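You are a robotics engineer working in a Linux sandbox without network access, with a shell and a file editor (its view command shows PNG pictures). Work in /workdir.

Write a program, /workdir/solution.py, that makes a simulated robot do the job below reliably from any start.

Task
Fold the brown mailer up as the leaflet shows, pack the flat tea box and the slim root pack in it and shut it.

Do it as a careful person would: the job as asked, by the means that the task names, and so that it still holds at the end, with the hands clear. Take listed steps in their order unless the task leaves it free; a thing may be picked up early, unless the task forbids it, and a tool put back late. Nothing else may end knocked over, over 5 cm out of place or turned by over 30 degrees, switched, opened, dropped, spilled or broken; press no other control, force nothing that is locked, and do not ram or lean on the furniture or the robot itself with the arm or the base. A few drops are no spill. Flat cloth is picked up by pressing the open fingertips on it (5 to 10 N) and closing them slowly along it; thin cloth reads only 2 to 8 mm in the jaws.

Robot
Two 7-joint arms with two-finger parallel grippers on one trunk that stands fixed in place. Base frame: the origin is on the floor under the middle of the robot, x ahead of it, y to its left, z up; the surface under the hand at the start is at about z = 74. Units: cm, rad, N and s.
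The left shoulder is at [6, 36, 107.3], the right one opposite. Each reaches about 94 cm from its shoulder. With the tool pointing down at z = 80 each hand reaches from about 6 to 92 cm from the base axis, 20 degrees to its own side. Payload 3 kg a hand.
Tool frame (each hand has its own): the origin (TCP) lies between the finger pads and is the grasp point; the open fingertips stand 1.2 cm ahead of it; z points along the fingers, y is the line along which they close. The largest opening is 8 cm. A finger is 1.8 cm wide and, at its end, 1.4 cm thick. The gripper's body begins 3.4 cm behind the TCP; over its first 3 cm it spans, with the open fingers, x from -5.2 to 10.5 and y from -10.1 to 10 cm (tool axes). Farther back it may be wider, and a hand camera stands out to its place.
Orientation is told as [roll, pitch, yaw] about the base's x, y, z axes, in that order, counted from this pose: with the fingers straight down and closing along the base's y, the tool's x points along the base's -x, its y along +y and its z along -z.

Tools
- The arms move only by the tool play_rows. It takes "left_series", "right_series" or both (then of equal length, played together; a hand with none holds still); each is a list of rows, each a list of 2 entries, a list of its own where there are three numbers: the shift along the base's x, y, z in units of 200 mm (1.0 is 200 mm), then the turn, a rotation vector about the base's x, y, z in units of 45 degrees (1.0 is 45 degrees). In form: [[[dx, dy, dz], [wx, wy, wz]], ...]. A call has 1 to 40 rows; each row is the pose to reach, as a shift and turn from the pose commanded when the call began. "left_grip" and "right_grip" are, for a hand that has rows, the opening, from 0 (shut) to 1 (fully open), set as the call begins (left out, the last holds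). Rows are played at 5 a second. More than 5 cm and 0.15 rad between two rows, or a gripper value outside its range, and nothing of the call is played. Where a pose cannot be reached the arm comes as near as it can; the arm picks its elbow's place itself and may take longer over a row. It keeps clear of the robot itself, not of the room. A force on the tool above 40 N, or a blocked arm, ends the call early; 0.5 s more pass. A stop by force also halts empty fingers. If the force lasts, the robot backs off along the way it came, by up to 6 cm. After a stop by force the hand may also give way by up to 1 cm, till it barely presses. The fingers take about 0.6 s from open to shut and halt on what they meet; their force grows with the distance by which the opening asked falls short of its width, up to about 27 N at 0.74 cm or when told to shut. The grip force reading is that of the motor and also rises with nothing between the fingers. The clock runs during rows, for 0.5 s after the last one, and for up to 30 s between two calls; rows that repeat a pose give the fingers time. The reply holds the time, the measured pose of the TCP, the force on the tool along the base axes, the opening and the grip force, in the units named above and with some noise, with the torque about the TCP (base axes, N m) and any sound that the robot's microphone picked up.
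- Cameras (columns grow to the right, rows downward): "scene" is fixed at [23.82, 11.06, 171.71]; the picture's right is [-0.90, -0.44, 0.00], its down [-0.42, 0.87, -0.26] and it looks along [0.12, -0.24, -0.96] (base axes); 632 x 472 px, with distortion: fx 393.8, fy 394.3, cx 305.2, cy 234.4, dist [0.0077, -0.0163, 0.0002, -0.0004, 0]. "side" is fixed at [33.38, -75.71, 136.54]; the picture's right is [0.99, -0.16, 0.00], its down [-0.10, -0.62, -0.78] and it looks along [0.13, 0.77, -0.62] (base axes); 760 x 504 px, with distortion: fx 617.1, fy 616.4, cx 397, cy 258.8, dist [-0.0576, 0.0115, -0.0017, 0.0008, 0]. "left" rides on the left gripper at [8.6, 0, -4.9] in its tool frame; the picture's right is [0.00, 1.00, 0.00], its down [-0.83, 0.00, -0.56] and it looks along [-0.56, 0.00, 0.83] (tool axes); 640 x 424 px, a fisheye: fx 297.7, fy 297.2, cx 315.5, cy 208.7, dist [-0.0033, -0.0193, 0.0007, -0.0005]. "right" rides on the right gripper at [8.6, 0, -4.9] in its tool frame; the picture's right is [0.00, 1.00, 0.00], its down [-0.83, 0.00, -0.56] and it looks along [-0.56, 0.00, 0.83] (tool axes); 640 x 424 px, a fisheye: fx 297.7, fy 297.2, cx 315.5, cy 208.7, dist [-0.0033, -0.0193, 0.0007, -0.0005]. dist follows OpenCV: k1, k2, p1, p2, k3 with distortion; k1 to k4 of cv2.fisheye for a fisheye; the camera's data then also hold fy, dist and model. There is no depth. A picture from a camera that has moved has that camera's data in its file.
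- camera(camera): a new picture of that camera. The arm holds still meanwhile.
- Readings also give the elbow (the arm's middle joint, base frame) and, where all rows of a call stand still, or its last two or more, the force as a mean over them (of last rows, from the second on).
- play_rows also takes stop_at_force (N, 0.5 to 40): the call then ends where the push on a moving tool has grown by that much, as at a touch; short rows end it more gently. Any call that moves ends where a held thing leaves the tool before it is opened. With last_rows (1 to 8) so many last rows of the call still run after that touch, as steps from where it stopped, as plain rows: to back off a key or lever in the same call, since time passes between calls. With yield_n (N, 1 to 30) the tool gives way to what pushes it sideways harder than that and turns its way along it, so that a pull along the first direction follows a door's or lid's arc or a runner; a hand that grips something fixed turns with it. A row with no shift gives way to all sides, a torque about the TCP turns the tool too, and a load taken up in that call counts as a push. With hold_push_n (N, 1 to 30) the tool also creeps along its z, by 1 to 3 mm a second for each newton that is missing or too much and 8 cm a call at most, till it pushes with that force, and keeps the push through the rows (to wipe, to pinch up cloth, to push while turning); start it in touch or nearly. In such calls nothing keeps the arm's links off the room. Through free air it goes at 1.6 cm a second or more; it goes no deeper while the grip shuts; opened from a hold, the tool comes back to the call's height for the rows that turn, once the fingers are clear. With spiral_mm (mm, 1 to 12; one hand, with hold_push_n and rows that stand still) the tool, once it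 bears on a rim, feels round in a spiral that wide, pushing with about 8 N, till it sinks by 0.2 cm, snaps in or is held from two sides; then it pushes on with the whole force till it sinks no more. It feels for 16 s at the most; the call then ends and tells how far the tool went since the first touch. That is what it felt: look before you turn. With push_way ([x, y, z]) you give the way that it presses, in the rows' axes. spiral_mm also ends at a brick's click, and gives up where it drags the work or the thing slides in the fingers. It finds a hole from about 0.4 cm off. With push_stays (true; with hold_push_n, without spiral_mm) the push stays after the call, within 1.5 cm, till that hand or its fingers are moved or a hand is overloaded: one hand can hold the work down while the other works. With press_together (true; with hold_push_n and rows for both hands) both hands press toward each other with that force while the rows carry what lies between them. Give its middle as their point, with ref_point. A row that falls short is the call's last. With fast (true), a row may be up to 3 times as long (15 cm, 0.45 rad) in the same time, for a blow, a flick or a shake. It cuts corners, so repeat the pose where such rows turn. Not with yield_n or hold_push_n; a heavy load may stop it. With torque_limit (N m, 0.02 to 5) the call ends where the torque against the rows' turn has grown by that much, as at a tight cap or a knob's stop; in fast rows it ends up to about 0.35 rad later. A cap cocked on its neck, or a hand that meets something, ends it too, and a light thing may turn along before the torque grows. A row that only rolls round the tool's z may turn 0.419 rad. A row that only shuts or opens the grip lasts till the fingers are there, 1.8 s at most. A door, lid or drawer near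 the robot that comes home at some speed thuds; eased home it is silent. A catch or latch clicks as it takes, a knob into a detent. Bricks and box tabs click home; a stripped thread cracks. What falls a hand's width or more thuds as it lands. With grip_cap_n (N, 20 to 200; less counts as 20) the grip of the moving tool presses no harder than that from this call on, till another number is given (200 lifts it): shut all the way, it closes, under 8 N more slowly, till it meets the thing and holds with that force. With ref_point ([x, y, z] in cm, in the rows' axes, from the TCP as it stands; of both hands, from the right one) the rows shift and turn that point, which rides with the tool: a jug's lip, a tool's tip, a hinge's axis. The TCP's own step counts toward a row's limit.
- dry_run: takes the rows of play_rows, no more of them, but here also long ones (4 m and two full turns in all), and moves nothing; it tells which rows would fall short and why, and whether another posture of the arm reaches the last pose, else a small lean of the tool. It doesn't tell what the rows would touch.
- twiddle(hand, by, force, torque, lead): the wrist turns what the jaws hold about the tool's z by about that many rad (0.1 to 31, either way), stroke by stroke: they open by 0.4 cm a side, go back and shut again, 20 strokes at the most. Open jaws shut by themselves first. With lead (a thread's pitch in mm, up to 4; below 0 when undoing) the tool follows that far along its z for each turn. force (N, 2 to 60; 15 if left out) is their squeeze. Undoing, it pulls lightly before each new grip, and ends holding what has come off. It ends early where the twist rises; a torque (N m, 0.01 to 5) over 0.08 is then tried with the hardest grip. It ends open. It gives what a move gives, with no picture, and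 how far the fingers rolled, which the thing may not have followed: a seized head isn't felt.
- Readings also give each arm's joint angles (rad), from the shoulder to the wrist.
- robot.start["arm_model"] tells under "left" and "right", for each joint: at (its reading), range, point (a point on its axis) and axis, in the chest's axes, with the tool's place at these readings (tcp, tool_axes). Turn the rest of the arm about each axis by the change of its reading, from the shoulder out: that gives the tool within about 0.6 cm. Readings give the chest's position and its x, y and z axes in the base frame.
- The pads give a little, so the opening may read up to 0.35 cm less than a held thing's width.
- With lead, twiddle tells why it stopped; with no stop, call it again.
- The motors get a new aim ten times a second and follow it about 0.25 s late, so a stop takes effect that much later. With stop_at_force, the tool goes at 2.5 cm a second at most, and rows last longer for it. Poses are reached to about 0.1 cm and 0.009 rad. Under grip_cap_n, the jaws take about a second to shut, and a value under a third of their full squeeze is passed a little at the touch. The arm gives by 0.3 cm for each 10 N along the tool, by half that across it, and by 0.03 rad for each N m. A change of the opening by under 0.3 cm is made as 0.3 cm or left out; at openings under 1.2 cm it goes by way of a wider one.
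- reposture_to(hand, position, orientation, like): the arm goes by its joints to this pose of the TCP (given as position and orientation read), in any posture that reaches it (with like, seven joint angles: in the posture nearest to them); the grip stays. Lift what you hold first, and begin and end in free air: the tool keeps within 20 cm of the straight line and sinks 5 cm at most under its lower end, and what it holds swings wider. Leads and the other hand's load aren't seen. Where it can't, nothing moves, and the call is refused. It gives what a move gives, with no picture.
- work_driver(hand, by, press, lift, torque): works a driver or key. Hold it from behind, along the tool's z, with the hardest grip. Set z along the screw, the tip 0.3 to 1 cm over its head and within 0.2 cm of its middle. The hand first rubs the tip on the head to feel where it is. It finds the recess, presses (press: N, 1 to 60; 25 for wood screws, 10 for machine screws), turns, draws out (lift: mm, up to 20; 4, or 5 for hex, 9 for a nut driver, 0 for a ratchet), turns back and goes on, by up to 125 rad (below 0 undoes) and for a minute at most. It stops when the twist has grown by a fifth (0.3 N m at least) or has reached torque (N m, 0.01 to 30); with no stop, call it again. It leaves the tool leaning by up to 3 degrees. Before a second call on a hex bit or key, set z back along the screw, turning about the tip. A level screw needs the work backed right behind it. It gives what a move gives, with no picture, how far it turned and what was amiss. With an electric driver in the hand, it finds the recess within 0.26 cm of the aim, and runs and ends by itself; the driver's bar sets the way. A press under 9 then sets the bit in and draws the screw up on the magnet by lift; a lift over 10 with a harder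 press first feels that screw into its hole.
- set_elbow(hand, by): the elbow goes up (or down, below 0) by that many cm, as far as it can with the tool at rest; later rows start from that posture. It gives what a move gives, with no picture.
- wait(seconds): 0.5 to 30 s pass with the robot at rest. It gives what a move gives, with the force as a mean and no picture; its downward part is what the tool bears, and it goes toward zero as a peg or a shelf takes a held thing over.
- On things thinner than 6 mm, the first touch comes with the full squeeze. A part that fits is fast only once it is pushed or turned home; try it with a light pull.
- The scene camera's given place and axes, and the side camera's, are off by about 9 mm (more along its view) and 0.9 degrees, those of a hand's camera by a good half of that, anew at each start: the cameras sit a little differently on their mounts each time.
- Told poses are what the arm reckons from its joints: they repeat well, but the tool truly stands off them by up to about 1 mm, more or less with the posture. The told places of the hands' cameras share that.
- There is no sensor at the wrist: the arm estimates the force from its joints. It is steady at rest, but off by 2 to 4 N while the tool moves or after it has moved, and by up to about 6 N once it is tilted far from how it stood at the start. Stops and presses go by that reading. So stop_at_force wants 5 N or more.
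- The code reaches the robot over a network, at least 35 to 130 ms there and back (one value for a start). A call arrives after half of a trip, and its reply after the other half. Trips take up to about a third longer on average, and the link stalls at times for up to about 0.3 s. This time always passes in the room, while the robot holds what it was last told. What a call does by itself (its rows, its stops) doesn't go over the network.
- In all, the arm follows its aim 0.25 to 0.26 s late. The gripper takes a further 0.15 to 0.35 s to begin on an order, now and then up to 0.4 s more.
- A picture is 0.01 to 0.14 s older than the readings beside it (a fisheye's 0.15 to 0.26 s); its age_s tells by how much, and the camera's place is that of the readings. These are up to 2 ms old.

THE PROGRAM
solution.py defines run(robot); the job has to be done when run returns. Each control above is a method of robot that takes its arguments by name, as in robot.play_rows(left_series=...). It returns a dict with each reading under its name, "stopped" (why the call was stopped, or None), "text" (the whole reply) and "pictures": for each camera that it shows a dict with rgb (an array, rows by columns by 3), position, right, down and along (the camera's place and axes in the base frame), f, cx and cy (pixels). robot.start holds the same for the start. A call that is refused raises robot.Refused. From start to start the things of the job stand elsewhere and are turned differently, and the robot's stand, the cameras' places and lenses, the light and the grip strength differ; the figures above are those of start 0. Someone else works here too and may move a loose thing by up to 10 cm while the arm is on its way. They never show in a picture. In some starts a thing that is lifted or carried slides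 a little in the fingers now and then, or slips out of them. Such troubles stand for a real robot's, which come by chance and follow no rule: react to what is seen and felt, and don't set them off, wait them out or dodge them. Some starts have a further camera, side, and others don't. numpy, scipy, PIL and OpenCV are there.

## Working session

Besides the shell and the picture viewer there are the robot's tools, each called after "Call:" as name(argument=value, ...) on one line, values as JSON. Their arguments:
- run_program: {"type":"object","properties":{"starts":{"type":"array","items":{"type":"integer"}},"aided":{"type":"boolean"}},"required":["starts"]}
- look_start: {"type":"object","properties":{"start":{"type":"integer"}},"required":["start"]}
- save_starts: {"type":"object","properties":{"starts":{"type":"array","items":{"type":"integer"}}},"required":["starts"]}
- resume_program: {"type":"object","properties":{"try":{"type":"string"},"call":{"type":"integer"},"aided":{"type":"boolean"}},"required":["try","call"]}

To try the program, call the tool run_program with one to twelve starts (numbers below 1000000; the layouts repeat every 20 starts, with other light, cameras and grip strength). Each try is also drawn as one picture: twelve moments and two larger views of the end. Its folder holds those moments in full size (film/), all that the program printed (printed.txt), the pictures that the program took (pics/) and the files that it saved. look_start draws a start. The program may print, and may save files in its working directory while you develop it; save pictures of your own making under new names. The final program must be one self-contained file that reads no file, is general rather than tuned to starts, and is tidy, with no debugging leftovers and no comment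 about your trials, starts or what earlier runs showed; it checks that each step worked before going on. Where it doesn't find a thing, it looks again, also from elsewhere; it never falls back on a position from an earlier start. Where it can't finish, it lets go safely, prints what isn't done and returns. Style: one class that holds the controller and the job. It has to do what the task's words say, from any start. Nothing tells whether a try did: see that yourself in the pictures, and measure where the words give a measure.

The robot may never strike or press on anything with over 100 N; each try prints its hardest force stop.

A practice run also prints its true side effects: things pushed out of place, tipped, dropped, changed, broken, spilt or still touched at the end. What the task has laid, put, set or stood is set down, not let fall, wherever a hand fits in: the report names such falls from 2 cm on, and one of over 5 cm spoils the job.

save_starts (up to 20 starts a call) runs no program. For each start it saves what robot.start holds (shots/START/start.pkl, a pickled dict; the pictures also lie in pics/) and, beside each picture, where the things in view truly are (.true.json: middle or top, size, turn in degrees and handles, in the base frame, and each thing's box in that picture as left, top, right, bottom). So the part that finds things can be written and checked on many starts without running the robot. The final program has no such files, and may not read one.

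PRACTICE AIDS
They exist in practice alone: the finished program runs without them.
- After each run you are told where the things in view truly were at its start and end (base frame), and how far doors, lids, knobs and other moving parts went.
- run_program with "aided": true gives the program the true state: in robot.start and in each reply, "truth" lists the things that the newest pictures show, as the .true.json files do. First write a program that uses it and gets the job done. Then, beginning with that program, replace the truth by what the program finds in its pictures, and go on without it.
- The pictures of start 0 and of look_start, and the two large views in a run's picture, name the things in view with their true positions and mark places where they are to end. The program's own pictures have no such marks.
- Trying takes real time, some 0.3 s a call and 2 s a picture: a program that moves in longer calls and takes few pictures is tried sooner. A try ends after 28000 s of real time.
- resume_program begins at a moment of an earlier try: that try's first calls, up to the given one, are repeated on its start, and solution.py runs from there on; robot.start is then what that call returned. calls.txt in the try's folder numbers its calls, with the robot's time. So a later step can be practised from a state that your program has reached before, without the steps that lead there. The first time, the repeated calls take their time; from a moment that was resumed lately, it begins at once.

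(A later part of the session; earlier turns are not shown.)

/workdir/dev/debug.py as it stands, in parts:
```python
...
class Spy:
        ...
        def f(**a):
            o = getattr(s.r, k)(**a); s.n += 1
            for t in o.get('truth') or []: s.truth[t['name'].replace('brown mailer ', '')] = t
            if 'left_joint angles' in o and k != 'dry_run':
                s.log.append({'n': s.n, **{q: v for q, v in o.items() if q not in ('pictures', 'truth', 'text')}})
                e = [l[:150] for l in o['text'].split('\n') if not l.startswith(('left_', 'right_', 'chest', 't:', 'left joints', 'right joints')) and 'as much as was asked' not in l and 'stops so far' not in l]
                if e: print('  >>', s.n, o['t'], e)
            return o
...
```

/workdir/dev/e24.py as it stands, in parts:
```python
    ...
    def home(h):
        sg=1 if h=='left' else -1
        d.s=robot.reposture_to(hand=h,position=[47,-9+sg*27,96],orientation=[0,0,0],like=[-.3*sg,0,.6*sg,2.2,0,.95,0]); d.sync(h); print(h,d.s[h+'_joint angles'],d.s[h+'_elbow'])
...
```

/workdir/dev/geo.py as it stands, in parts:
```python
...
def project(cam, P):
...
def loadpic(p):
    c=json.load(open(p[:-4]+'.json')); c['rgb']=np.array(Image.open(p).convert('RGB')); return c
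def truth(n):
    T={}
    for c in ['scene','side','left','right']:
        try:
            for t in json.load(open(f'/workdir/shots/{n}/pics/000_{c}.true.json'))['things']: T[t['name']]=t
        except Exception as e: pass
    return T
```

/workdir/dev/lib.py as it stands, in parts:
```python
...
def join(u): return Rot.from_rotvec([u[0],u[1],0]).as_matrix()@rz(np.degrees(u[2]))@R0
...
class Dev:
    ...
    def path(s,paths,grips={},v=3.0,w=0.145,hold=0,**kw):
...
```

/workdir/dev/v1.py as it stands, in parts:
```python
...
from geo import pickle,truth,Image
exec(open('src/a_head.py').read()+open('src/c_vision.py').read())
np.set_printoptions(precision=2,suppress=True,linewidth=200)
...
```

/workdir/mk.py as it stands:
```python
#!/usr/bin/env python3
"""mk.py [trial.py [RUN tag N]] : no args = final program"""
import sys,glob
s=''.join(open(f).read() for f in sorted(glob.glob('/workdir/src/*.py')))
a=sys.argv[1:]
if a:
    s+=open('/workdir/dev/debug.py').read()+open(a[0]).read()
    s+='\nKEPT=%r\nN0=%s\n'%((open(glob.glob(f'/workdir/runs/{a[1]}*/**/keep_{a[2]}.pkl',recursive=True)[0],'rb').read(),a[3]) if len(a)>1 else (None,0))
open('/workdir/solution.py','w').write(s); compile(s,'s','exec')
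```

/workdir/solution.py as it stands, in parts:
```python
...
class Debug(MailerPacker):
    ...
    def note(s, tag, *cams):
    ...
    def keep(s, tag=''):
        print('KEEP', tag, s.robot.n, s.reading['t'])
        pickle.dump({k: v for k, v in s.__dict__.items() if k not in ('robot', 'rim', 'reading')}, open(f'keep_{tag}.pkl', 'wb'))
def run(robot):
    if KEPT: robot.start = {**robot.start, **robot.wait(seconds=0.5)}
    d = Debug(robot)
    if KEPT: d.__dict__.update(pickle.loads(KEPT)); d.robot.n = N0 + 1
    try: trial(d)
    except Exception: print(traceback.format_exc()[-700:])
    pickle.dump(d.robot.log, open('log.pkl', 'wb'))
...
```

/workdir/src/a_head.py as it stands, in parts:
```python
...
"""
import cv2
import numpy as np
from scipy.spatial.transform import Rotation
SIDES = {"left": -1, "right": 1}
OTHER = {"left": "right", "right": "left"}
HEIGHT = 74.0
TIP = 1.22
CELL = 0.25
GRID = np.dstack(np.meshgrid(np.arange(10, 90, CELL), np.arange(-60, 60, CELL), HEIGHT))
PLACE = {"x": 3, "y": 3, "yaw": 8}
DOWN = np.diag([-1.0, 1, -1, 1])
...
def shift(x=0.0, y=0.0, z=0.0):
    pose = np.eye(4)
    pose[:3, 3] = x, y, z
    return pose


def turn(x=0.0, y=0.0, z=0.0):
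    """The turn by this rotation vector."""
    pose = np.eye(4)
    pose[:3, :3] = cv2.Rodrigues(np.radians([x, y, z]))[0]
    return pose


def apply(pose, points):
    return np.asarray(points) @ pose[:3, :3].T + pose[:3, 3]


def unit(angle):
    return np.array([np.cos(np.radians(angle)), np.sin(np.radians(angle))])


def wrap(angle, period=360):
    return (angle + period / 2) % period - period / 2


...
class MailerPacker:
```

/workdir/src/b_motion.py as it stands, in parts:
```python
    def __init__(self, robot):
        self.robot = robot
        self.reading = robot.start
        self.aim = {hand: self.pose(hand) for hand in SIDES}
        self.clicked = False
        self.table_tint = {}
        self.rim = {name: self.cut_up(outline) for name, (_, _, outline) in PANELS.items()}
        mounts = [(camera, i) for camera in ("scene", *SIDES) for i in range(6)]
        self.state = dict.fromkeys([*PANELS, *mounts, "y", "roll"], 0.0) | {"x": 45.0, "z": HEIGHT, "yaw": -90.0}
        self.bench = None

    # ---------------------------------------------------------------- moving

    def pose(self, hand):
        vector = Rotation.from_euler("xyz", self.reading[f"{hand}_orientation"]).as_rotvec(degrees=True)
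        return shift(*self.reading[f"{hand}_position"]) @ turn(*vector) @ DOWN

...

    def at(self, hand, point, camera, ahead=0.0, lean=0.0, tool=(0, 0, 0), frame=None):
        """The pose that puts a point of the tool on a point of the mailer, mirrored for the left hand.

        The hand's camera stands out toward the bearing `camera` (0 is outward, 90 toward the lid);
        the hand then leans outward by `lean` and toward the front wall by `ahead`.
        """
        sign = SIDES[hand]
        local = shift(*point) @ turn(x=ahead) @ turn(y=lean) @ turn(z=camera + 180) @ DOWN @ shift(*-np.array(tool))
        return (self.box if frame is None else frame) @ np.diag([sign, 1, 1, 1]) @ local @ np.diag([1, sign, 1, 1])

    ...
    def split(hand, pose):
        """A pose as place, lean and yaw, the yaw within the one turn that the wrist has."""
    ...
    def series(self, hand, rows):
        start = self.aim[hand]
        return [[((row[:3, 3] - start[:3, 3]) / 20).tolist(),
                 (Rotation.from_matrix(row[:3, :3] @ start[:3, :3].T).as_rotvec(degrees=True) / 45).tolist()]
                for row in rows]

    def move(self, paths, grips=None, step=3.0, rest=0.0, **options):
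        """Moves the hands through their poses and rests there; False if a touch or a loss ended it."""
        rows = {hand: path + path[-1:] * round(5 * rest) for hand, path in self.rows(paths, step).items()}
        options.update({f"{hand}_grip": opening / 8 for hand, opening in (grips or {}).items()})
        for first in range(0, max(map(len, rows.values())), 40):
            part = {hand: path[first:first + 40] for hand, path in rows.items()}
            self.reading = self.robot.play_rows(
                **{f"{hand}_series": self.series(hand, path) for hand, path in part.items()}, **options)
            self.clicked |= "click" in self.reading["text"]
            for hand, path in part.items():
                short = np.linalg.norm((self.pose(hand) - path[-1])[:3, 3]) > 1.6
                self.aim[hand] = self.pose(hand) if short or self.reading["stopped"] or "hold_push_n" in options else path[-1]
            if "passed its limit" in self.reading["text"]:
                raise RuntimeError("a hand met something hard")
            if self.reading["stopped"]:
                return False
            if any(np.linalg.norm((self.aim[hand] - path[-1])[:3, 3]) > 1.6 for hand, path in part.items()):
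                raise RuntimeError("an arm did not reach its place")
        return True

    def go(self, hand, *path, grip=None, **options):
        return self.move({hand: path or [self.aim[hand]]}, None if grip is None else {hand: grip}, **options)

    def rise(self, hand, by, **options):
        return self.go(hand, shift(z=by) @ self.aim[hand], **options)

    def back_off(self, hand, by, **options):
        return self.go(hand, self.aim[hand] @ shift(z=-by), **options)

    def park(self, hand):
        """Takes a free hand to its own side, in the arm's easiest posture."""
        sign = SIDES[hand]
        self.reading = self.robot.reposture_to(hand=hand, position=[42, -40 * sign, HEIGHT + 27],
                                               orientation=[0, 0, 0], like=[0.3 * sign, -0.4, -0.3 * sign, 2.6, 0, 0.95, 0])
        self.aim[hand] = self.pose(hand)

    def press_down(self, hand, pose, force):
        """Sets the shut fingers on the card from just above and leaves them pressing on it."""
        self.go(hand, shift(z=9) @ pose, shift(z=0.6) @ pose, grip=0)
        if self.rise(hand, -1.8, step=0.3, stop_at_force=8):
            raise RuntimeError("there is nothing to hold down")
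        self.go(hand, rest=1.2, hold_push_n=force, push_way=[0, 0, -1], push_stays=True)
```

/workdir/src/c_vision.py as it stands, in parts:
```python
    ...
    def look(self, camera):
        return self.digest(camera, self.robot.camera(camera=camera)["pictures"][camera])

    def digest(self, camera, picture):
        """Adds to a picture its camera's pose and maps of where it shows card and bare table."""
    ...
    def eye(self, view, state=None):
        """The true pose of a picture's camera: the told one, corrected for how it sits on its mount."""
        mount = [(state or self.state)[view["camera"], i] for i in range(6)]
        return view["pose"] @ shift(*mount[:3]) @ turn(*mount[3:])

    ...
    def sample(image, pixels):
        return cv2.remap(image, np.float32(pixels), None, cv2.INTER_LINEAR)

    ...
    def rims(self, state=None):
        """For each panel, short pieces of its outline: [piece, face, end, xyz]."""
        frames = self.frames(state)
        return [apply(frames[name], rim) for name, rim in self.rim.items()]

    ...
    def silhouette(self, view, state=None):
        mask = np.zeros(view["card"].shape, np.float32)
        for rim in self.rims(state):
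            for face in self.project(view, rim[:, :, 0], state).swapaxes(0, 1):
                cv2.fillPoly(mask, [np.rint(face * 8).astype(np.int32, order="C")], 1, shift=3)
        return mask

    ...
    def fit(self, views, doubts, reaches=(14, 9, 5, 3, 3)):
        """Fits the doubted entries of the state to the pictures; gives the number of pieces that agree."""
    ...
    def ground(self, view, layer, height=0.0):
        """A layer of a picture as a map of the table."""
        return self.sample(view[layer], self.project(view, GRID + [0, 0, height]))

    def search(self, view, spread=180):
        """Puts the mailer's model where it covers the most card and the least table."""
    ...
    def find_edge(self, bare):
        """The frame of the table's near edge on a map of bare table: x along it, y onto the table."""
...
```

```bash
cd /workdir && head -12 runs/047_start3/calls.txt; cat > dev/off.py <<'E'
import sys,time,glob,os; sys.path.insert(0,'/workdir/dev')
from geo import pickle,truth,Image,loadpic
exec(''.join(open(f).read() for f in sorted(glob.glob('/workdir/src/*.py'))))
np.set_printoptions(precision=2,suppress=True,linewidth=200)
class Stub:
    Refused=KeyError
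    def __init__(s,n): s.start=pickle.load(open(f'/workdir/shots/{n%20}/start.pkl','rb'))
def load(run,tag=None):
    r=glob.glob(f'/workdir/runs/{run}')[0]; p=MailerPacker(Stub(int(r.split('start')[1])))
    if tag: p.__dict__.update(pickle.load(open(f'{r}/keep_{tag}.pkl','rb')))
    p.pic=lambda n:(lambda f:p.digest(f[:-4].split('_')[-1],loadpic(f)))(glob.glob(f'{r}/pics/{n:03d}_*.png')[0])
    p.nums=sorted({int(os.path.basename(f).split('_')[0]) for f in glob.glob(f'{r}/pics/*.png')})[1:]
    return p
def show(ims,n=2):
    ims=[np.uint8(np.clip(i,0,255)) for i in ims]; ims=[np.dstack([i]*3) if i.ndim==2 else i for i in ims]
    h=max(i.shape[0] for i in ims); w=max(i.shape[1] for i in ims)
    M=np.zeros((h*((len(ims)+n-1)//n),w*min(n,len(ims)),3),np.uint8)
    for k,i in enumerate(ims): M[k//n*h:k//n*h+i.shape[0],k%n*w:k%n*w+i.shape[1]]=i
    Image.fromarray(M).save('/workdir/v/m.png')
def overlay(p,v):
    im=np.array(v['rgb']).copy()
    for r in p.rims(): cv2.polylines(im,[np.rint(p.project(v,r[:,:,0].mean(1))*8).astype(np.int32,order='C')],True,(0,0,255),1,cv2.LINE_AA,3)
    return im
E
python3 - <<'E'
exec(open('/workdir/dev/off.py').read())
ims=[]
for r in ('047_start3','047_start14'):
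    p=load(r,'slid'); V=[p.pic(n) for n in p.nums[:7]]; T=truth(int(r.split('start')[1]))
    ims+=[255*p.ground(V[0],'table').T,255*np.max([p.ground(v,'table') for v in V],0).T]
    row=[]
    for k,vs in (('slim root pack',(0,1,2)),('flat tea box',(0,4,5))):
        F=shift(*T[k]['centre'][:2],75.4)@turn(z=T[k]['yaw']); G=apply(F,np.dstack(np.meshgrid(np.arange(-8,8,.1),np.arange(-4,4,.1),0)))
        row+=[np.hstack([p.sample(V[i]['rgb'],p.project(V[i],G)) for i in vs]),np.hstack([np.dstack([p.sample(V[i]['table'],p.project(V[i],G))*255]*3) for i in vs])]
    ims.append(np.vstack(row))
show(ims,3)
E
```

```text
1 1.3 s reposture_to
2 3.0 s reposture_to
3 3.0 s camera
4 5.9 s play_rows
5 6.0 s camera
6 9.7 s play_rows
7 9.8 s camera
8 12.4 s play_rows
9 12.5 s camera
10 13.9 s play_rows
11 16.6 s reposture_to
12 20.6 s play_rows
```

View /workdir/v/m.png

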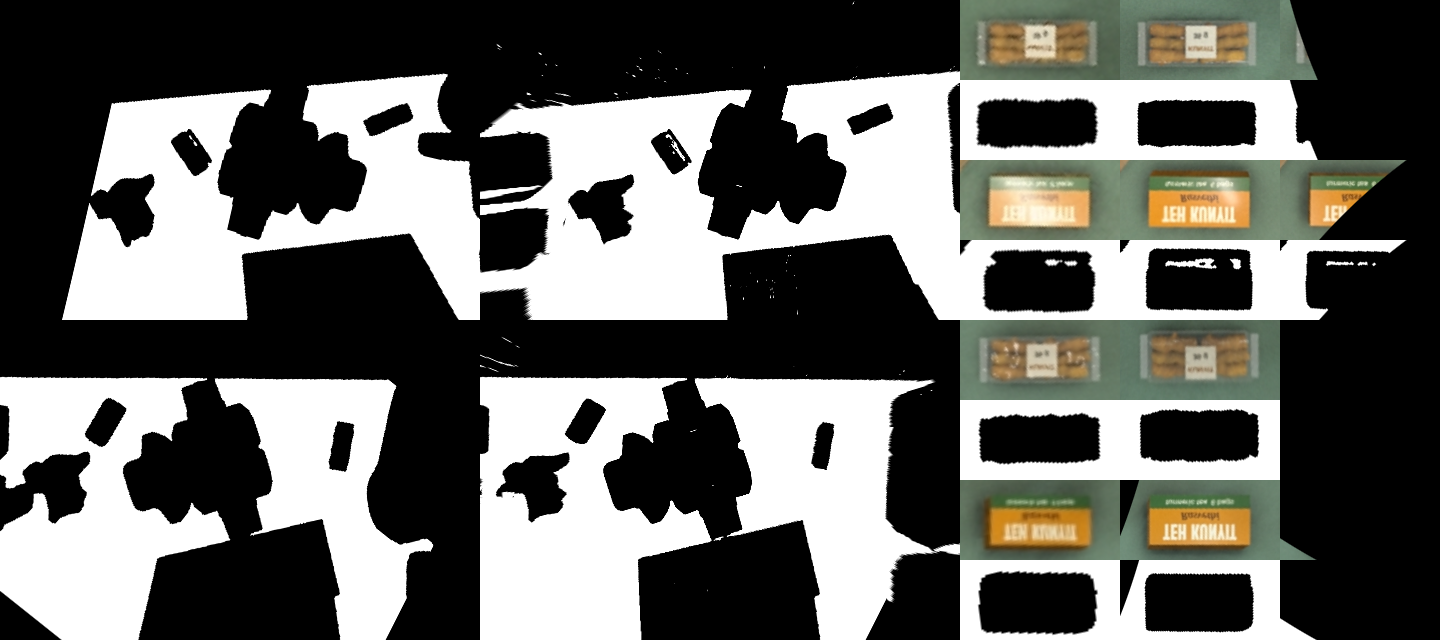

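```bash
cd /workdir
python3 - <<'E'
import re
s=open('src/a_head.py').read()
s=s.replace('import cv2\n','import re\n\nimport cv2\n')
s=s.replace('PLACE =','GOODS = {"root pack": (12.0, 4.6), "tea box": (10.0, 5.0)}\nTHICK = 1.7\nPLACE =')
open('src/a_head.py','w').write(s)
s=open('src/b_motion.py').read()
s=s.replace("        self.bench = None\n","        self.bench = None\n        self.room = None\n")
s=s.replace("lean=0.0, tool=(0, 0, 0), frame=None):","lean=0.0, nod=0.0, tool=(0, 0, 0), frame=None):")
s=s.replace('''the hand then leans outward by `lean` and toward the front wall by `ahead`.''','''the hand then leans toward its camera by `nod`, outward by `lean` and to the front by `ahead`.''')
s=s.replace("turn(z=camera + 180) @ DOWN @ shift(*-np.array(tool))","turn(z=camera + 180) @ DOWN\n        local = local @ turn(y=-nod) @ shift(*-np.array(tool))")
a=s.index('    def move('); b=s.index('    def go(')
s=s[:a]+'''    def move(self, paths, grips=None, step=3.0, rest=0.0, **options):
        """Moves the hands through their poses and rests there; False if a touch that was asked for ended it."""
        rows = {hand: path + path[-1:] * round(5 * rest) for hand, path in self.rows(paths, step).items()}
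        options.update({f"{hand}_grip": min(opening, 8) / 8 for hand, opening in (grips or {}).items()})
        while any(rows.values()):
            self.reading = self.robot.play_rows(
                **{f"{hand}_series": self.series(hand, path[:40]) for hand, path in rows.items()}, **options)
            text, stopped = self.reading["text"], self.reading["stopped"]
            self.clicked |= "click" in text
            self.aim.update({hand: path[:40][-1] for hand, path in rows.items()})
            short = any(np.linalg.norm((self.pose(hand) - self.aim[hand])[:3, 3]) > 1.6 for hand in rows)
            if stopped or short or "hold_push_n" in options:
                self.aim.update({hand: self.pose(hand) for hand in rows})
            played = 40
            if stopped and "left the tool" in text:
                row = re.search(r"row (\\d+)", text)
                played = int(row[1]) if row else 1
            elif stopped and "stop_at_force" in options:
                return False
            elif stopped or short:
                raise RuntimeError("an arm was held up")
            rows = {hand: path[played:] for hand, path in rows.items()}
        return True

'''+s[b:]
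a=s.index('    def park('); b=s.index('    def press_down(')
s=s[:a]+'''    def settle(self, hand, *path, **options):
        """Moves a free hand and takes its aim anew from where it comes to rest."""
        self.go(hand, *path, rest=0.6, **options)
        self.aim[hand] = self.pose(hand)

    def park(self, *hands):
        """Takes free hands to their own sides, in the arm's easiest posture, the cameras looking in."""
        for hand in hands:
            sign = SIDES[hand]
            place = [42, -42 * sign, HEIGHT + 27]
            if np.linalg.norm(self.aim[hand][:3, 3] - place) > 0.5:
                self.rise(hand, max(0, HEIGHT + 24 - self.aim[hand][2, 3]), step=4)
                self.reading = self.robot.reposture_to(hand=hand, position=place, orientation=[0, 0, 1.4 * sign],
                                                       like=[0.2 * sign, -0.5, -0.3 * sign, 2.7, 0, 0.9, -1.4 * sign])
                self.aim[hand] = self.pose(hand)
                self.settle(hand, grip=8)

    def pinch(self, hand):
        """Shuts the fingers and checks that they hold one layer of card."""
        self.go(hand, grip=0, rest=1.0)
        self.check_pinch(hand)

    def check_pinch(self, *hands):
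        if not all(0.12 < self.width(hand) < 0.75 for hand in hands):
            raise RuntimeError("the card is not between the fingers")

    def let_go(self, hand, opening=2.4, by=7):
        self.go(hand, grip=opening, rest=0.8)
        self.back_off(hand, by)

'''+s[b:]
open('src/b_motion.py','w').write(s)
E
cat >> src/c_vision.py <<'E'

    def misfit(self, views):
        """The share of the mailer's model on which the pictures show bare table."""
        masks = [cv2.erode(self.silhouette(view), np.ones((5, 5))) for view in views]
        table, card = (sum(((view[layer] > 0.6) * mask).sum() for view, mask in zip(views, masks))
                       for layer in ("table", "card"))
        return (table + 10) / (table + card + 10)

    def overview(self, *folds):
        """With both hands out of the way, measures the mailer's place, these folds and the room round it."""
        self.park(*SIDES)
        views = [self.look(camera) for camera in ("scene", *SIDES)]
        doubts = PLACE | dict.fromkeys(folds, 10)
        self.fit(views, doubts)
        self.map_room(views)
        self.note(f"overview {self.misfit(views):.3f} " + " ".join(f"{self.state[fold]:.0f}" for fold in folds))
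        return views

    def map_room(self, views):
        """Maps how far each spot on the table is from anything other than the mailer."""
        for view in views:
            view["clear"] = np.maximum(view["table"], cv2.dilate(self.silhouette(view), np.ones((9, 9))))
        clear = np.max([self.ground(view, "clear") for view in views], 0) > 0.5
        clear |= apply(np.linalg.inv(self.bench), GRID)[..., 1] < 1
        clear = cv2.morphologyEx(np.uint8(clear), cv2.MORPH_CLOSE, np.ones((5, 5)))
        self.room = CELL * (cv2.distanceTransform(clear, cv2.DIST_L2, 3) - cv2.distanceTransform(1 - clear, cv2.DIST_L2, 3))

    def roomy(self, box, sideways, inward):
        """This place for the mailer, shifted by no more than so much to keep clear of other things."""
        points = np.concatenate(self.rims())[:, 0, 0]
        points = apply(box @ np.linalg.inv(self.box), points[points[:, 2] < HEIGHT + 2.5])
        shifts = np.array([self.bench[:3, :2] @ [x, y] for x in np.arange(-sideways, sideways + 0.1, 0.5)
                           for y in np.arange(inward[0], inward[1] + 0.1, 0.5)])
        room = self.sample(self.room, (points + shifts[:, None] - GRID[0, 0])[..., :2] / CELL)
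        cost = (np.maximum(0, 2.5 - room) ** 2).sum(1) + 0.1 * (shifts ** 2).sum(1)
        return shift(*shifts[cost.argmin()]) @ box

    def find_good(self, view, name):
        """The pose of a patch of this thing's size that lies free on the table, if the picture has one."""
        view["mailer"] = cv2.dilate(self.silhouette(view), np.ones((5, 5)))
        table, mailer = (self.ground(view, layer, THICK / 2) for layer in ("table", "mailer"))
        covered = 1 - np.maximum(table, mailer)
        covered[apply(np.linalg.inv(self.bench), GRID)[..., 1] < 0.5] = 0.25
        cells = np.dstack(np.meshgrid(*[np.arange(-32, 33) * CELL] * 2))
        found = []
        for yaw in range(0, 180, 3):
            outside = (np.abs(cells @ turn(z=yaw)[:2, :2]) - np.array(GOODS[name]) / 2).max(2)
            body, ring = np.clip(0.8 - outside / CELL, 0, 1), np.clip(2 - np.abs(outside - 0.7) / CELL, 0, 1)
            scores = cv2.filter2D(covered, -1, body / body.sum() - ring / ring.sum())
            found.append((scores.max(), yaw, *GRID.reshape(-1, 3)[scores.argmax()]))
        score, yaw, *place = max(found)
        return (shift(*place) @ turn(z=yaw), score)
E
cat > src/d_job.py <<'E'

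    # ---------------------------------------------------------------- the flat blank

    def survey(self):
        """Finds the blank, sets the cameras right on it and finds the table's edge."""
        self.park(*SIDES)
        views = [self.look(camera) for camera in ("scene", *SIDES)]
        self.search(views[0])
        self.fit(views[:1], PLACE)
        middle = shift(*apply(self.box, [0, 4, 0])) @ turn(z=-90)
        for hand in SIDES:
            for point, camera, lean in (((2, -2, 13), 25, 0), ((3, 0, 25), -10, -15), ((12, -3, 25), -90, 0)):
                self.settle(hand, self.at(hand, point, camera, lean=lean, frame=middle))
                views.append(self.look(hand))
            self.park(hand)
        self.fit(views, PLACE | {(camera, i): 0.8 for camera in ("scene", *SIDES) for i in range(6)}, (20, 14, 9, 5, 3, 3))
        self.bench = self.find_edge(np.max([self.ground(view, "table") for view in views[3:]], 0) > 0.5)
        self.bench = self.bench @ shift((np.linalg.inv(self.bench) @ self.box)[0, 3])
        self.map_room(views)

    def way(self, start, goal):
        """Places for the mailer on a way from here to there that keeps clear of other things."""
        change = np.linalg.inv(start) @ goal
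        yaw = np.degrees(np.arctan2(change[1, 0], change[0, 0]))
        return [self.roomy(shift(*(goal - start)[:3, 3] * index / 10) @ start @ turn(z=yaw * index / 10), slack, (-slack / 2, slack / 2))
                for index, slack in enumerate((0, 2, 4, 4, 4, 4, 4, 4, 3, 1, 0))]

    def notch(self, hand, box, play):
        """Where the shut fingers stand on the table in the notch between a back ear and a wing."""
        level = self.at(hand, (0, 0, 0), -90, frame=self.bench)
        box = box @ np.diag([SIDES[hand], 1, 1, 1])
        normals, offsets = np.array([[0.517, 0.856], [0.774, -0.633]]), np.array([13.5, -0.18])
        reach = np.abs(normals @ box[:3, :2].T @ level[:3, :2]) @ [0.9, 1.4]
        level[:3, 3] = apply(box, [*np.linalg.solve(normals, offsets + reach + play), TIP + 0.06])
        return level

    def slide(self, goal):
        """Cages the blank between the fingers of both hands and slides it to a new place."""
        entry = {hand: self.notch(hand, self.box, 0.7) for hand in SIDES}
        self.move({hand: [shift(z=up) @ entry[hand] for up in (12, 1.2)] for hand in SIDES}, dict.fromkeys(SIDES, 0))
        self.move({hand: [entry[hand]] for hand in SIDES}, step=0.3, rest=0.2)
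        way = self.way(self.box, goal)
        self.move({hand: [self.notch(hand, box, 0.25) for box in way] for hand in SIDES}, step=0.8)
        self.move({hand: [shift(z=24) @ self.aim[hand]] for hand in SIDES})
        self.box = goal

    def bring_to_edge(self):
        goal = self.roomy(self.bench @ shift(y=8.8), 8, (0, 0))
        self.slide(goal)
        self.overview()
        print('off goal',(np.linalg.inv(goal)@self.box)[:2,[0,3]].ravel()[1:])

    def fold_front(self):
        """Holds the floor down and wedges the overhanging front wall up and well past upright."""
        def finger(place, ahead):
            return self.at("right", (2.8, place[0] - 4.66, place[1]), -90, ahead, tool=(-0.9, 0, TIP))

        def wedge(angle, ahead, under=1.8, gap=0.0):
            return finger((5.68 + gap) * unit(180 - angle) + under * unit(ahead - 90), ahead)

        def arc(angle):
            return finger(4.3 * unit(180 - angle) + [0, 0.15], 33)

        self.press_down("left", self.at("left", (0, 2.3, 1.8), 90, -33), 25)
        self.go("right", shift(z=8) @ wedge(0, 18, gap=0.5), grip=0)
        for ahead in (30, 27, 24, 22, 20, 18):
            trial = self.series("right", [wedge(0, ahead, -1, 0.7), wedge(0, ahead, gap=0.7)])
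            if not self.robot.dry_run(right_series=trial).get("right hand would fall short"):
                break
        self.go("right", wedge(0, ahead, -2, 0.4))
        self.go("right", wedge(0, ahead, gap=0.4), wedge(0, ahead), step=0.6)
        self.go("right", *[wedge(angle, np.interp(angle, [20, 60], [ahead, 33])) for angle in range(4, 57, 4)])
        self.go("right", *[arc(angle) for angle in range(64, 143, 6)], rest=4)
        self.note(f"front {ahead}", "right")
        self.go("right", *[arc(angle) for angle in range(130, 59, -10)], shift(z=10) @ arc(60))
        self.back_off("left", 12)
        self.state["front"] = 79
        self.park("right")
        self.overview("front")

    def wall_grip(self, hand, angle, lean=20, height=3.9, frame=None):
        """The pinch on the front wall by which the mailer is held."""
        y, z = height * unit(180 - angle)
        return self.at(hand, (4.5, y - 4.66, z + 0.15), 0, 90 - angle, lean, frame=frame)

    def take_hold(self, hand, grip, opening=2.6):
        self.settle(hand, grip @ shift(z=-9), grip=opening)
        self.go(hand, grip, step=1.5)
        self.pinch(hand)

    def chain(self, frame, tilt, lift, front, back, lid, tuck):
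        """The pinches on front wall and tuck for a tilted and lifted floor and these folds."""
        root = np.array([-4.66, 0.15 + lift])
        headings = np.cumsum([tilt, back, lid, tuck])
        end = root + unit(headings) @ [9.32, 5.68, 8.97, 3]
        return {"left": self.at("left", (2.5, *root + 3 * unit(180 - front + tilt)), 0, 90 - front + tilt, frame=frame),
                "right": self.at("right", (1.5, *end), 0, headings[-1] - 90, frame=frame)}

    def bend(self, frame, hands, shapes, rest=0.4):
        poses = [self.chain(frame, *shape) for a, b in zip(shapes, shapes[1:])
                 for shape in np.linspace(a, b, int(np.abs(np.subtract(a, b)).max() / 6) + 2)[1:]]
        self.move({hand: [pose[hand] for pose in poses] for hand in hands}, rest=rest)
        self.check_pinch(*hands)

    def fold_back(self):
        """Creases tuck and lid in the air, then holds the floor down and drives the back wall up by them."""
        across = self.roomy(self.bench @ shift(-7, 12) @ turn(z=-90), 9, (-3, 0))
        standing = (0, 0, self.state["front"], 0, 0, 0)
        self.take_hold("left", self.chain(self.box, *standing)["left"], 4)
        self.bend(self.box, ["left"], [standing, (10, 4, 70, 0, 0, 0)], 0)
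        self.go("left", self.chain(across, 10, 10, 60, 0, 0, 0)["left"], self.chain(across, 18, 16, 53, 0, 0, 0)["left"])
        self.box = across
        offered = (15.5, 16, 50.5, 0, 0, 0)
        grip = self.chain(across, *offered)["right"]
        self.settle("right", grip @ shift(z=-7))
        self.note("offer", "scene", "right")
        self.go("right", grip, step=1.5)
        self.pinch("right")
        creased, laid = (35, 8, 88, -7, -95, 128), (0, 0.1, 78, 10, -16, 92)
        self.bend(across, SIDES, [offered, (25, 16, 50, 0, 0, -18), (33, 16, 58, -5, -20, -3), (40, 16, 70, -7, -50, 30),
                                  (40, 13, 80, -7, -85, 90), creased], 4)
        self.note("creased", "scene")
        self.bend(across, SIDES, [creased, (10, 3, 75, 0, -30, 100), laid])
        self.let_go("left", 3, 6)
        self.press_down("left", self.at("left", (0, -2.3, 1.7), -90, 10), 28)
        driven, tucked = (0, 0, 70, 143, -113, 45), (0, 0, 70, 90, -125, 105)
        self.bend(across, ["right"], [laid, (0, 0, 70, 20, -32, 85), (0, 0, 70, 50, -65, 80), (0, 0, 70, 90, -90, 65),
                                      (0, 0, 70, 120, -105, 55), driven], 4)
        self.note("driven", "scene")
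        self.bend(across, ["right"], [driven, tucked], 3)
        self.bend(across, ["right"], [tucked, (0, 0, 70, 80, -70, 70)])
        self.let_go("right", 4, 8)
        self.rise("left", 10)
        self.state.update(back=76, lid=-76, tuck=71)
        self.overview("front", "back", "lid", "tuck")

    def turn_square(self):
        """Takes the mailer by its front wall and turns it, lid away, to where both hands can work."""
        depth = np.clip(42 - self.bench[0, 3], 9, 14)
        way = self.way(self.box, self.roomy(self.bench @ shift(y=depth), 9, (-2, 1)))
        self.take_hold("left", self.wall_grip("left", self.state["front"]))
        self.go("left", *[self.wall_grip("left", 88, frame=box) for box in way], step=1, rest=0.4)
        self.check_pinch("left")
        self.box = way[-1]
        self.state["front"] = 88
        self.note("square", "scene", "right")
        self.fit([self.look("scene"), self.look("right")], PLACE | {"back": 5, "lid": 5, "tuck": 5})
        self.note("fit")

    # ---------------------------------------------------------------- the side walls

    def fold_ear(self, hand, end):
        """Sweeps the front (-1) or back (1) ear round to well past square with the shut fingers."""
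        def finger(angle, out=0.0, wide=0.0):
            radius = np.interp(angle, [0, 45, 90, 140], [3.2, 2.7, 2.8, 3.3])
            x, y = radius * unit(-angle) + (0.15 + 1.4 * abs(unit(angle)[0])) * unit(90 - angle)
            place = 7.48 + x + out, end * (y + wide + (4.71 if end < 0 else 5.06)), 2
            return self.at(hand, place, 0, lean=np.interp(angle, [35, 60, 90], [28, 15, 5]), tool=(-0.9, 0, TIP))

        self.go(hand, shift(z=9) @ finger(0, 3, 1.6), grip=0)
        self.go(hand, finger(0, 3, 1.6), finger(0, 0, 1.6), *map(finger, (0, 15, 30, 45, *range(60, 141, 10))), step=2, rest=3)
        self.note("ear", hand)
        self.go(hand, *map(finger, (120, 105, 90, 70)), finger(70, 3), rest=0.4)
        self.note("rest", hand)
        self.state[f"{hand} {'front' if end < 0 else 'back'} ear"] = 82

    def scoop(self, hand, x, z, lean, opening, frame=None):
        """The pose with the tip of the outer finger at this place beside the side wall."""
        return self.at(hand, (x, 0, z), -90, lean=lean, tool=(0, -opening / 2, TIP), frame=frame)

    def crease_wall(self, hand, pivot):
        """Tips the mailer so that the side wall's end leaves the table, pinches it and swings the wall up."""
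        holder, box = OTHER[hand], self.box
        hold = np.linalg.inv(box) @ self.aim[holder]
        hinge = shift(-SIDES[hand] * pivot)

        def scoop(x, z, lean=50):
            return self.scoop(hand, x, z, lean, 5, np.eye(4))

        def pinched(*folds):
            x, z = unit(np.cumsum(folds)) @ [5.69, 0.69, 3.9]
            return self.at(hand, (7.84 + x, 0, 0.15 + z), -90, lean=90 - sum(folds), frame=np.eye(4))

        def both(stages, grip=None, sink=0.0, **options):
            frames = [box @ hinge @ turn(y=-SIDES[hand] * tip * 440 / (20 + pivot)) @ np.linalg.inv(hinge) for _, tip in stages]
            self.move({hand: [frame @ pose for frame, (pose, _) in zip(frames, stages)],
                       holder: [frame @ shift(z=-sink) @ hold for frame in frames]}, grip and {hand: grip}, **options)

        self.go(hand, shift(z=8) @ self.aim[hand], box @ scoop(23, 9, 38), grip=5)
        both([(scoop(23, 5, 42), 0.5), (scoop(22, -1.5), 1)])
        self.note("tipped", hand)
        both([(scoop(18.3, -1.3), 1), (scoop(16.9, 0.9), 0.9), (scoop(16.2, 2.5), 0.75)], step=1, rest=0.2)
        both([(pinched(5, 22, 13), 0.75)], 0.001, step=0.5, rest=0.8)
        self.check_pinch(hand, holder)
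        both([(pinched(12, 28, 15), 0)], step=1, rest=0.2)
        self.note("hem", hand)
        both([(pinched(*folds), 0) for folds in ((22, 24, 12), (35, 18, 10), (50, 12, 8), (70, 5, 5), (91, -3, 0))],
             sink=0.3, step=0.7, rest=4)
        self.note("up", hand)
        both([(pinched(70, 5, 3), 0), (pinched(50, 10, 5), 0)], rest=0.2)
        self.let_go(hand, 4, 4.5)
        self.note("rest", hand, "scene")

    def stand_back_wall(self, hand):
        """Draws the sagging back wall upright by its ear; the other hand then bears on both long walls."""
        holder = OTHER[hand]

        def finger(y, z):
            return self.at(hand, (7.9, y, z), 0, lean=5, tool=(0, 0, TIP))

        def span(y, z, ahead):
            return self.at(holder, (5, y, z + 0.17), 0, ahead, 27, tool=(0, 0, TIP))

        self.go(hand, self.at(hand, (13, 2, 15), 0, lean=5), finger(3.6, 12), finger(3.6, 6.3), grip=0)
        self.go(hand, finger(3.6, 5.6), finger(2.6, 5.5), finger(1.8, 5.45), step=0.3)
        self.note("drag", hand, "scene")
        self.go(holder, self.wall_grip(holder, 83))
        self.let_go(holder, 2, 4)
        self.settle(holder, span(-0.5, 6.8, 3), grip=8)
        self.go(holder, span(-0.5, 6.2, 3), span(0.3, 6.2, 3), span(0.3, 5.5, 1.2), step=0.2)
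        self.go(hand, finger(2.2, 7), finger(2.6, 12))
        self.note("span", hand, "scene")

    def roll_wall(self, hand):
        """Rolls the side wall over the ears, draws its two layers together and presses the tab home."""
        self.settle(hand, self.scoop(hand, 23, 12, 25, 4), self.scoop(hand, 24, 3.2, 30, 4), grip=4)
        self.go(hand, *[self.scoop(hand, *place, 4) for place in
                        ((19, 3.2, 33), (14, 4.2, 38), (11.5, 4.6, 38), (9.5, 4.6, 38), (8.25, 3.8, 38))], step=1, rest=0.2)
        self.note("over", hand)
        self.clicked = False
        self.go(hand, self.scoop(hand, 8.1, 3.2, 16, 4), self.scoop(hand, 8.1, 2.2, 6, 4), step=0.5, rest=0.2)
        self.note("down", hand)
        for opening in (2.2, 1.6, 1.15):
            self.go(hand, self.scoop(hand, 8.03, 2, 0, opening), grip=opening, rest=0.6)
        self.note(f"closed {self.clicked}", hand)
        self.go(hand, self.scoop(hand, 8.03, 1.1, 0, 1.15), step=0.15, rest=0.6)
        self.note(f"home {self.clicked}", hand)
        self.let_go(hand, 3.5, 8)
        self.state.update({f"{hand} {panel}": 90 for panel in ("front ear", "back ear", "outer", "top", "inner")}, front=88, back=87)

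    def first_side(self):
        for end in (-1, 1):
            self.fold_ear("right", end)
        self.crease_wall("right", 20)
        self.stand_back_wall("right")
        self.roll_wall("right")
        self.back_off("left", 6)
        self.park("right")
        self.overview("back", "lid", "tuck", "right outer")

    def second_side(self):
        self.take_hold("right", self.wall_grip("right", 89, 30, 4.6))
        for end in (-1, 1):
            self.fold_ear("left", end)
        self.crease_wall("left", 8)
        self.roll_wall("left")
        self.park("left")
        self.let_go("right")
        self.overview("back", "lid", "tuck", "left outer")

    # ---------------------------------------------------------------- packing and shutting

    def pack(self, name, level):
        place, score = max((self.find_good(view, name) for view in self.overview()), key=lambda found: found[1])
        hand = "left" if place[1, 3] > self.state["y"] else "right"

        def over(place, height):
            yaw = np.degrees(np.arctan2(place[1, 0], place[0, 0]))
            easy = 35 * SIDES[hand]
            return shift(*place[:2, 3], HEIGHT + height) @ turn(z=easy + wrap(yaw - easy, 180)) @ DOWN

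        self.settle(hand, over(place, 22), over(place, 12))
        place, score2 = self.find_good(self.look(hand), name)
        print(name, place[:2, 3], score, score2)
        self.go(hand, over(place, 5))
        self.go(hand, over(place, 2.05), step=1)
        self.go(hand, grip=0, rest=1.6, grip_cap_n=20)
        width = self.width(hand)
        self.go(hand, over(place, 12), self.at(hand, (0, 0.1, 12), 0), self.at(hand, (0, 0.1, 9), 0))
        self.go(hand, self.at(hand, (0, 0.1, level), 0), step=0.5, rest=0.2)
        self.note(f"low {width} {self.width(hand)}", hand)
        self.go(hand, grip=width + 0.6, rest=1, grip_cap_n=200)
        self.rise(hand, 8, step=1)

    def fold_wing(self, hand):
        """Pinches a wing, rolls it up while bowing the lid down, and pushes it well past square."""
        def lid(slope):
            return self.box @ shift(0, 4.7, 5.83) @ turn(x=slope)

        def pinched(angle, slope, nod=0, offset=(0, 0)):
            x, z = 3.7 * unit(angle) + offset
            return self.at(hand, (6.7 + x, 5.2, z), -90, lean=90 - angle, nod=nod, frame=lid(slope))

        def pushed(angle, lean, opening=4, slope=-39, nod=20):
            x, z = 3 * unit(angle) + 0.15 * unit(angle - 90)
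            return self.at(hand, (6.7 + x, 5, z), -90, lean=lean, nod=nod, tool=(0.9, -opening / 2, TIP), frame=lid(slope))

        self.go(hand, pinched(55, 6, 0, (7, 8)), grip=5)
        self.go(hand, pinched(50, 6, 0, (6, -1.8)), pinched(45, 6, 0, (0.5, -1.8)), step=2)
        self.go(hand, pinched(45, 3), grip=0, rest=1)
        self.check_pinch(hand)
        self.go(hand, pinched(60, 0, 5), pinched(80, 0, 10), pinched(95, -10, 15), pinched(105, -25, 20),
                pinched(108, -38, 20), step=1, rest=0.2)
        self.go(hand, pushed(108, -18, 2), grip=2, rest=0.6)
        self.go(hand, pushed(110, 0), grip=4, rest=0.4)
        self.go(hand, pushed(120, 15), pushed(135, 20), pushed(148, 20), step=0.3, rest=4)
        self.note("wing", hand)
        self.go(hand, pushed(130, 20), pushed(130, 20, 4, -20, 10), pushed(120, 20, 4, 0, 0), pushed(100, 20, 4, 12, 0),
                pushed(70, 20, 4, 10, 0), step=1, rest=0.2)
        self.back_off(hand, 6)
        self.note("rest", hand)
        self.state[f"{hand} wing"] = 94

    def wing(self, hand):
        holder = OTHER[hand]
        self.take_hold(holder, self.wall_grip(holder, 89, 35, 4.7), 2.2)
        self.fold_wing(hand)
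        self.let_go(holder, 2.2)
        self.park(hand)
        self.overview("lid", "tuck", f"{hand} wing")

    def shut(self):
        def rim(z):
            return self.at("left", (7.75, -2.5, z), 0, lean=45, tool=(0.9, 0, TIP))

        self.settle("left", rim(10) @ shift(z=-5), rim(7), grip=0)
        self.go("left", rim(5.55), step=0.3, rest=0.2)

        def lifter(slope, out=0.0):
            far = slope < 60
            y, z = (9.15 + out) * unit(slope) if far else 7 * unit(slope) + 0.15 * unit(slope - 90)
            return self.at("right", (4, 4.7 + y, 5.83 + z), -90, np.interp(slope, [70, 115], [-25, 0]), tool=(0.9, 0, TIP - 2 * far))

        self.go("right", lifter(5, 2.5) @ shift(z=-10), lifter(5, 2.5), grip=0)
        self.go("right", *map(lifter, (5, 20, 35, 50, 65, 80, 95, 110, 120, 128, 135)), step=1, rest=4)
        self.note("flip", "right", "scene")
        self.go("right", lifter(120), lifter(105), lifter(105) @ shift(z=-6), step=1)
        self.note("rest", "right", "scene")

        def straddle(slope, tuck, on_lid, on_tuck):
            corner = np.array([4.68, 5.83]) + 8.97 * unit(180 - slope)
            rear = corner + on_lid * unit(-slope) + 0.15 * unit(90 - slope)
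            front = corner + on_tuck * unit(180 - slope + tuck) + 0.15 * unit(90 - slope + tuck)
            ahead = np.degrees(np.arctan2(*(rear - front)[::-1]))
            return self.at("right", (2.5, *(rear + front) / 2), 0, ahead, 10, tool=(0.9, 0, TIP)), np.linalg.norm(rear - front)

        def rear_finger(y, z):
            return self.at("right", (1, y - 3, z), 0, lean=10, tool=(0.9, 0, TIP))

        pose, opening = straddle(66, 72, 2.3, 3)
        self.settle("right", pose @ shift(z=-4), grip=opening + 1)
        self.go("right", pose, step=1, rest=0.2)
        for stage in ((56, 80, 2.4, 3), (50, 95, 2.6, 2.9), (46, 106, 2.8, 2.8), (42, 115, 3.1, 2.7),
                      (33, 117, 3.6, 2.6), (24, 112, 4.2, 2.3)):
            pose, opening = straddle(*stage)
            self.go("right", pose, grip=opening, step=0.4, rest=0.4)
        self.note("tucked", "right", "scene")
        self.go("right", rear_finger(0.3, 7.7), grip=6, step=0.3, rest=0.4)
        self.go("right", rear_finger(0, 7), step=0.3)
        self.back_off("left", 8)
        self.go("right", rear_finger(0, 5.85), step=0.2, rest=1)
        self.note("down", "right", "scene")
        self.rise("right", 1, step=0.3)
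        self.state.update(lid=90, tuck=90)
        self.park("right")
        self.overview("lid")
E
cat > dev/t2.py <<'E'
STAGES=[('survey',),('bring_to_edge',),('fold_front',),('fold_back',),('turn_square',),('first_side',),('second_side',),('pack','root pack',3.9),('pack','tea box',4.15),('overview',),('wing','right'),('wing','left'),('shut',)]
def trial(d):
    for i,(k,*a) in enumerate(STAGES):
        if i<getattr(d,'done',0): continue
        getattr(d,k)(*a); d.done=i+1; d.keep(str(i))
E
./mk.py dev/t2.py; cat > dev/fake.py <<'E'
"""smoke test without physics"""
import sys; sys.path.insert(0,'/workdir/dev')
exec(open('/workdir/solution.py').read())
from geo import loadpic
import os; os.chdir('/tmp')
class Fake:
    Refused=KeyError
    def __init__(s,n): s.start=pickle.load(open(f'/workdir/shots/{n}/start.pkl','rb')); s.s=dict(s.start); s.s['text']='t: click'
    def play_rows(s,**a):
        s.s=dict(s.s); s.s['stopped']='x' if 'stop_at_force' in a else None
        for h in SIDES:
            if h+'_series' in a:
                S=np.array([[[0]*3]*2]+a[h+'_series']); assert len(S)<=41
                R=Rotation.from_rotvec(S[:,1]*np.pi/4); assert (R[1:]*R[:-1].inv()).magnitude().max()<.15 and np.linalg.norm(np.diff(S[:,0],axis=0),axis=1).max()<.25
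                s.s[h+'_position']=list(s.s[h+'_position']+S[-1,0]*20); s.s[h+'_orientation']=list((R[-1]*Rotation.from_euler('xyz',s.s[h+'_orientation'])).as_euler('xyz'))
                if h+'_grip' in a: s.s[h+'_width']=max(.29,a[h+'_grip']*8)
        s.s['t']=round(s.s['t']+.3+len(S)*.2,1); return s.s
    def reposture_to(s,hand,position,orientation,like=None): s.s={**s.s,hand+'_position':position,hand+'_orientation':orientation}; return s.s
    def camera(s,camera): return {'pictures':{camera:s.start['pictures'][camera]}}
    def dry_run(s,**a): return {}
    def wait(s,seconds): return s.s
Debug.quiet=True
run(Fake(11))
E
python3 dev/fake.py | tr '\n' ';'
```

```text
KEEP 0 27 28.2;off goal [0.3  0.01 0.18];KEEP 1 40 45.0;KEEP 2 60 79.4;KEEP 3 92 153.3;KEEP 4 98 166.3;KEEP 5 140 252.2;KEEP 6 178 329.9;root pack [44.5  15.25] 0.92779183 0.92779183;KEEP 7 190 348.9;tea box [ 44.5  -36.75] 0.9302343 0.9302343;KEEP 8 205 369.3;KEEP 9 211 371.7;KEEP 10 234 410.3;KEEP 11 257 448.3;KEEP 12 285 498.4;
```

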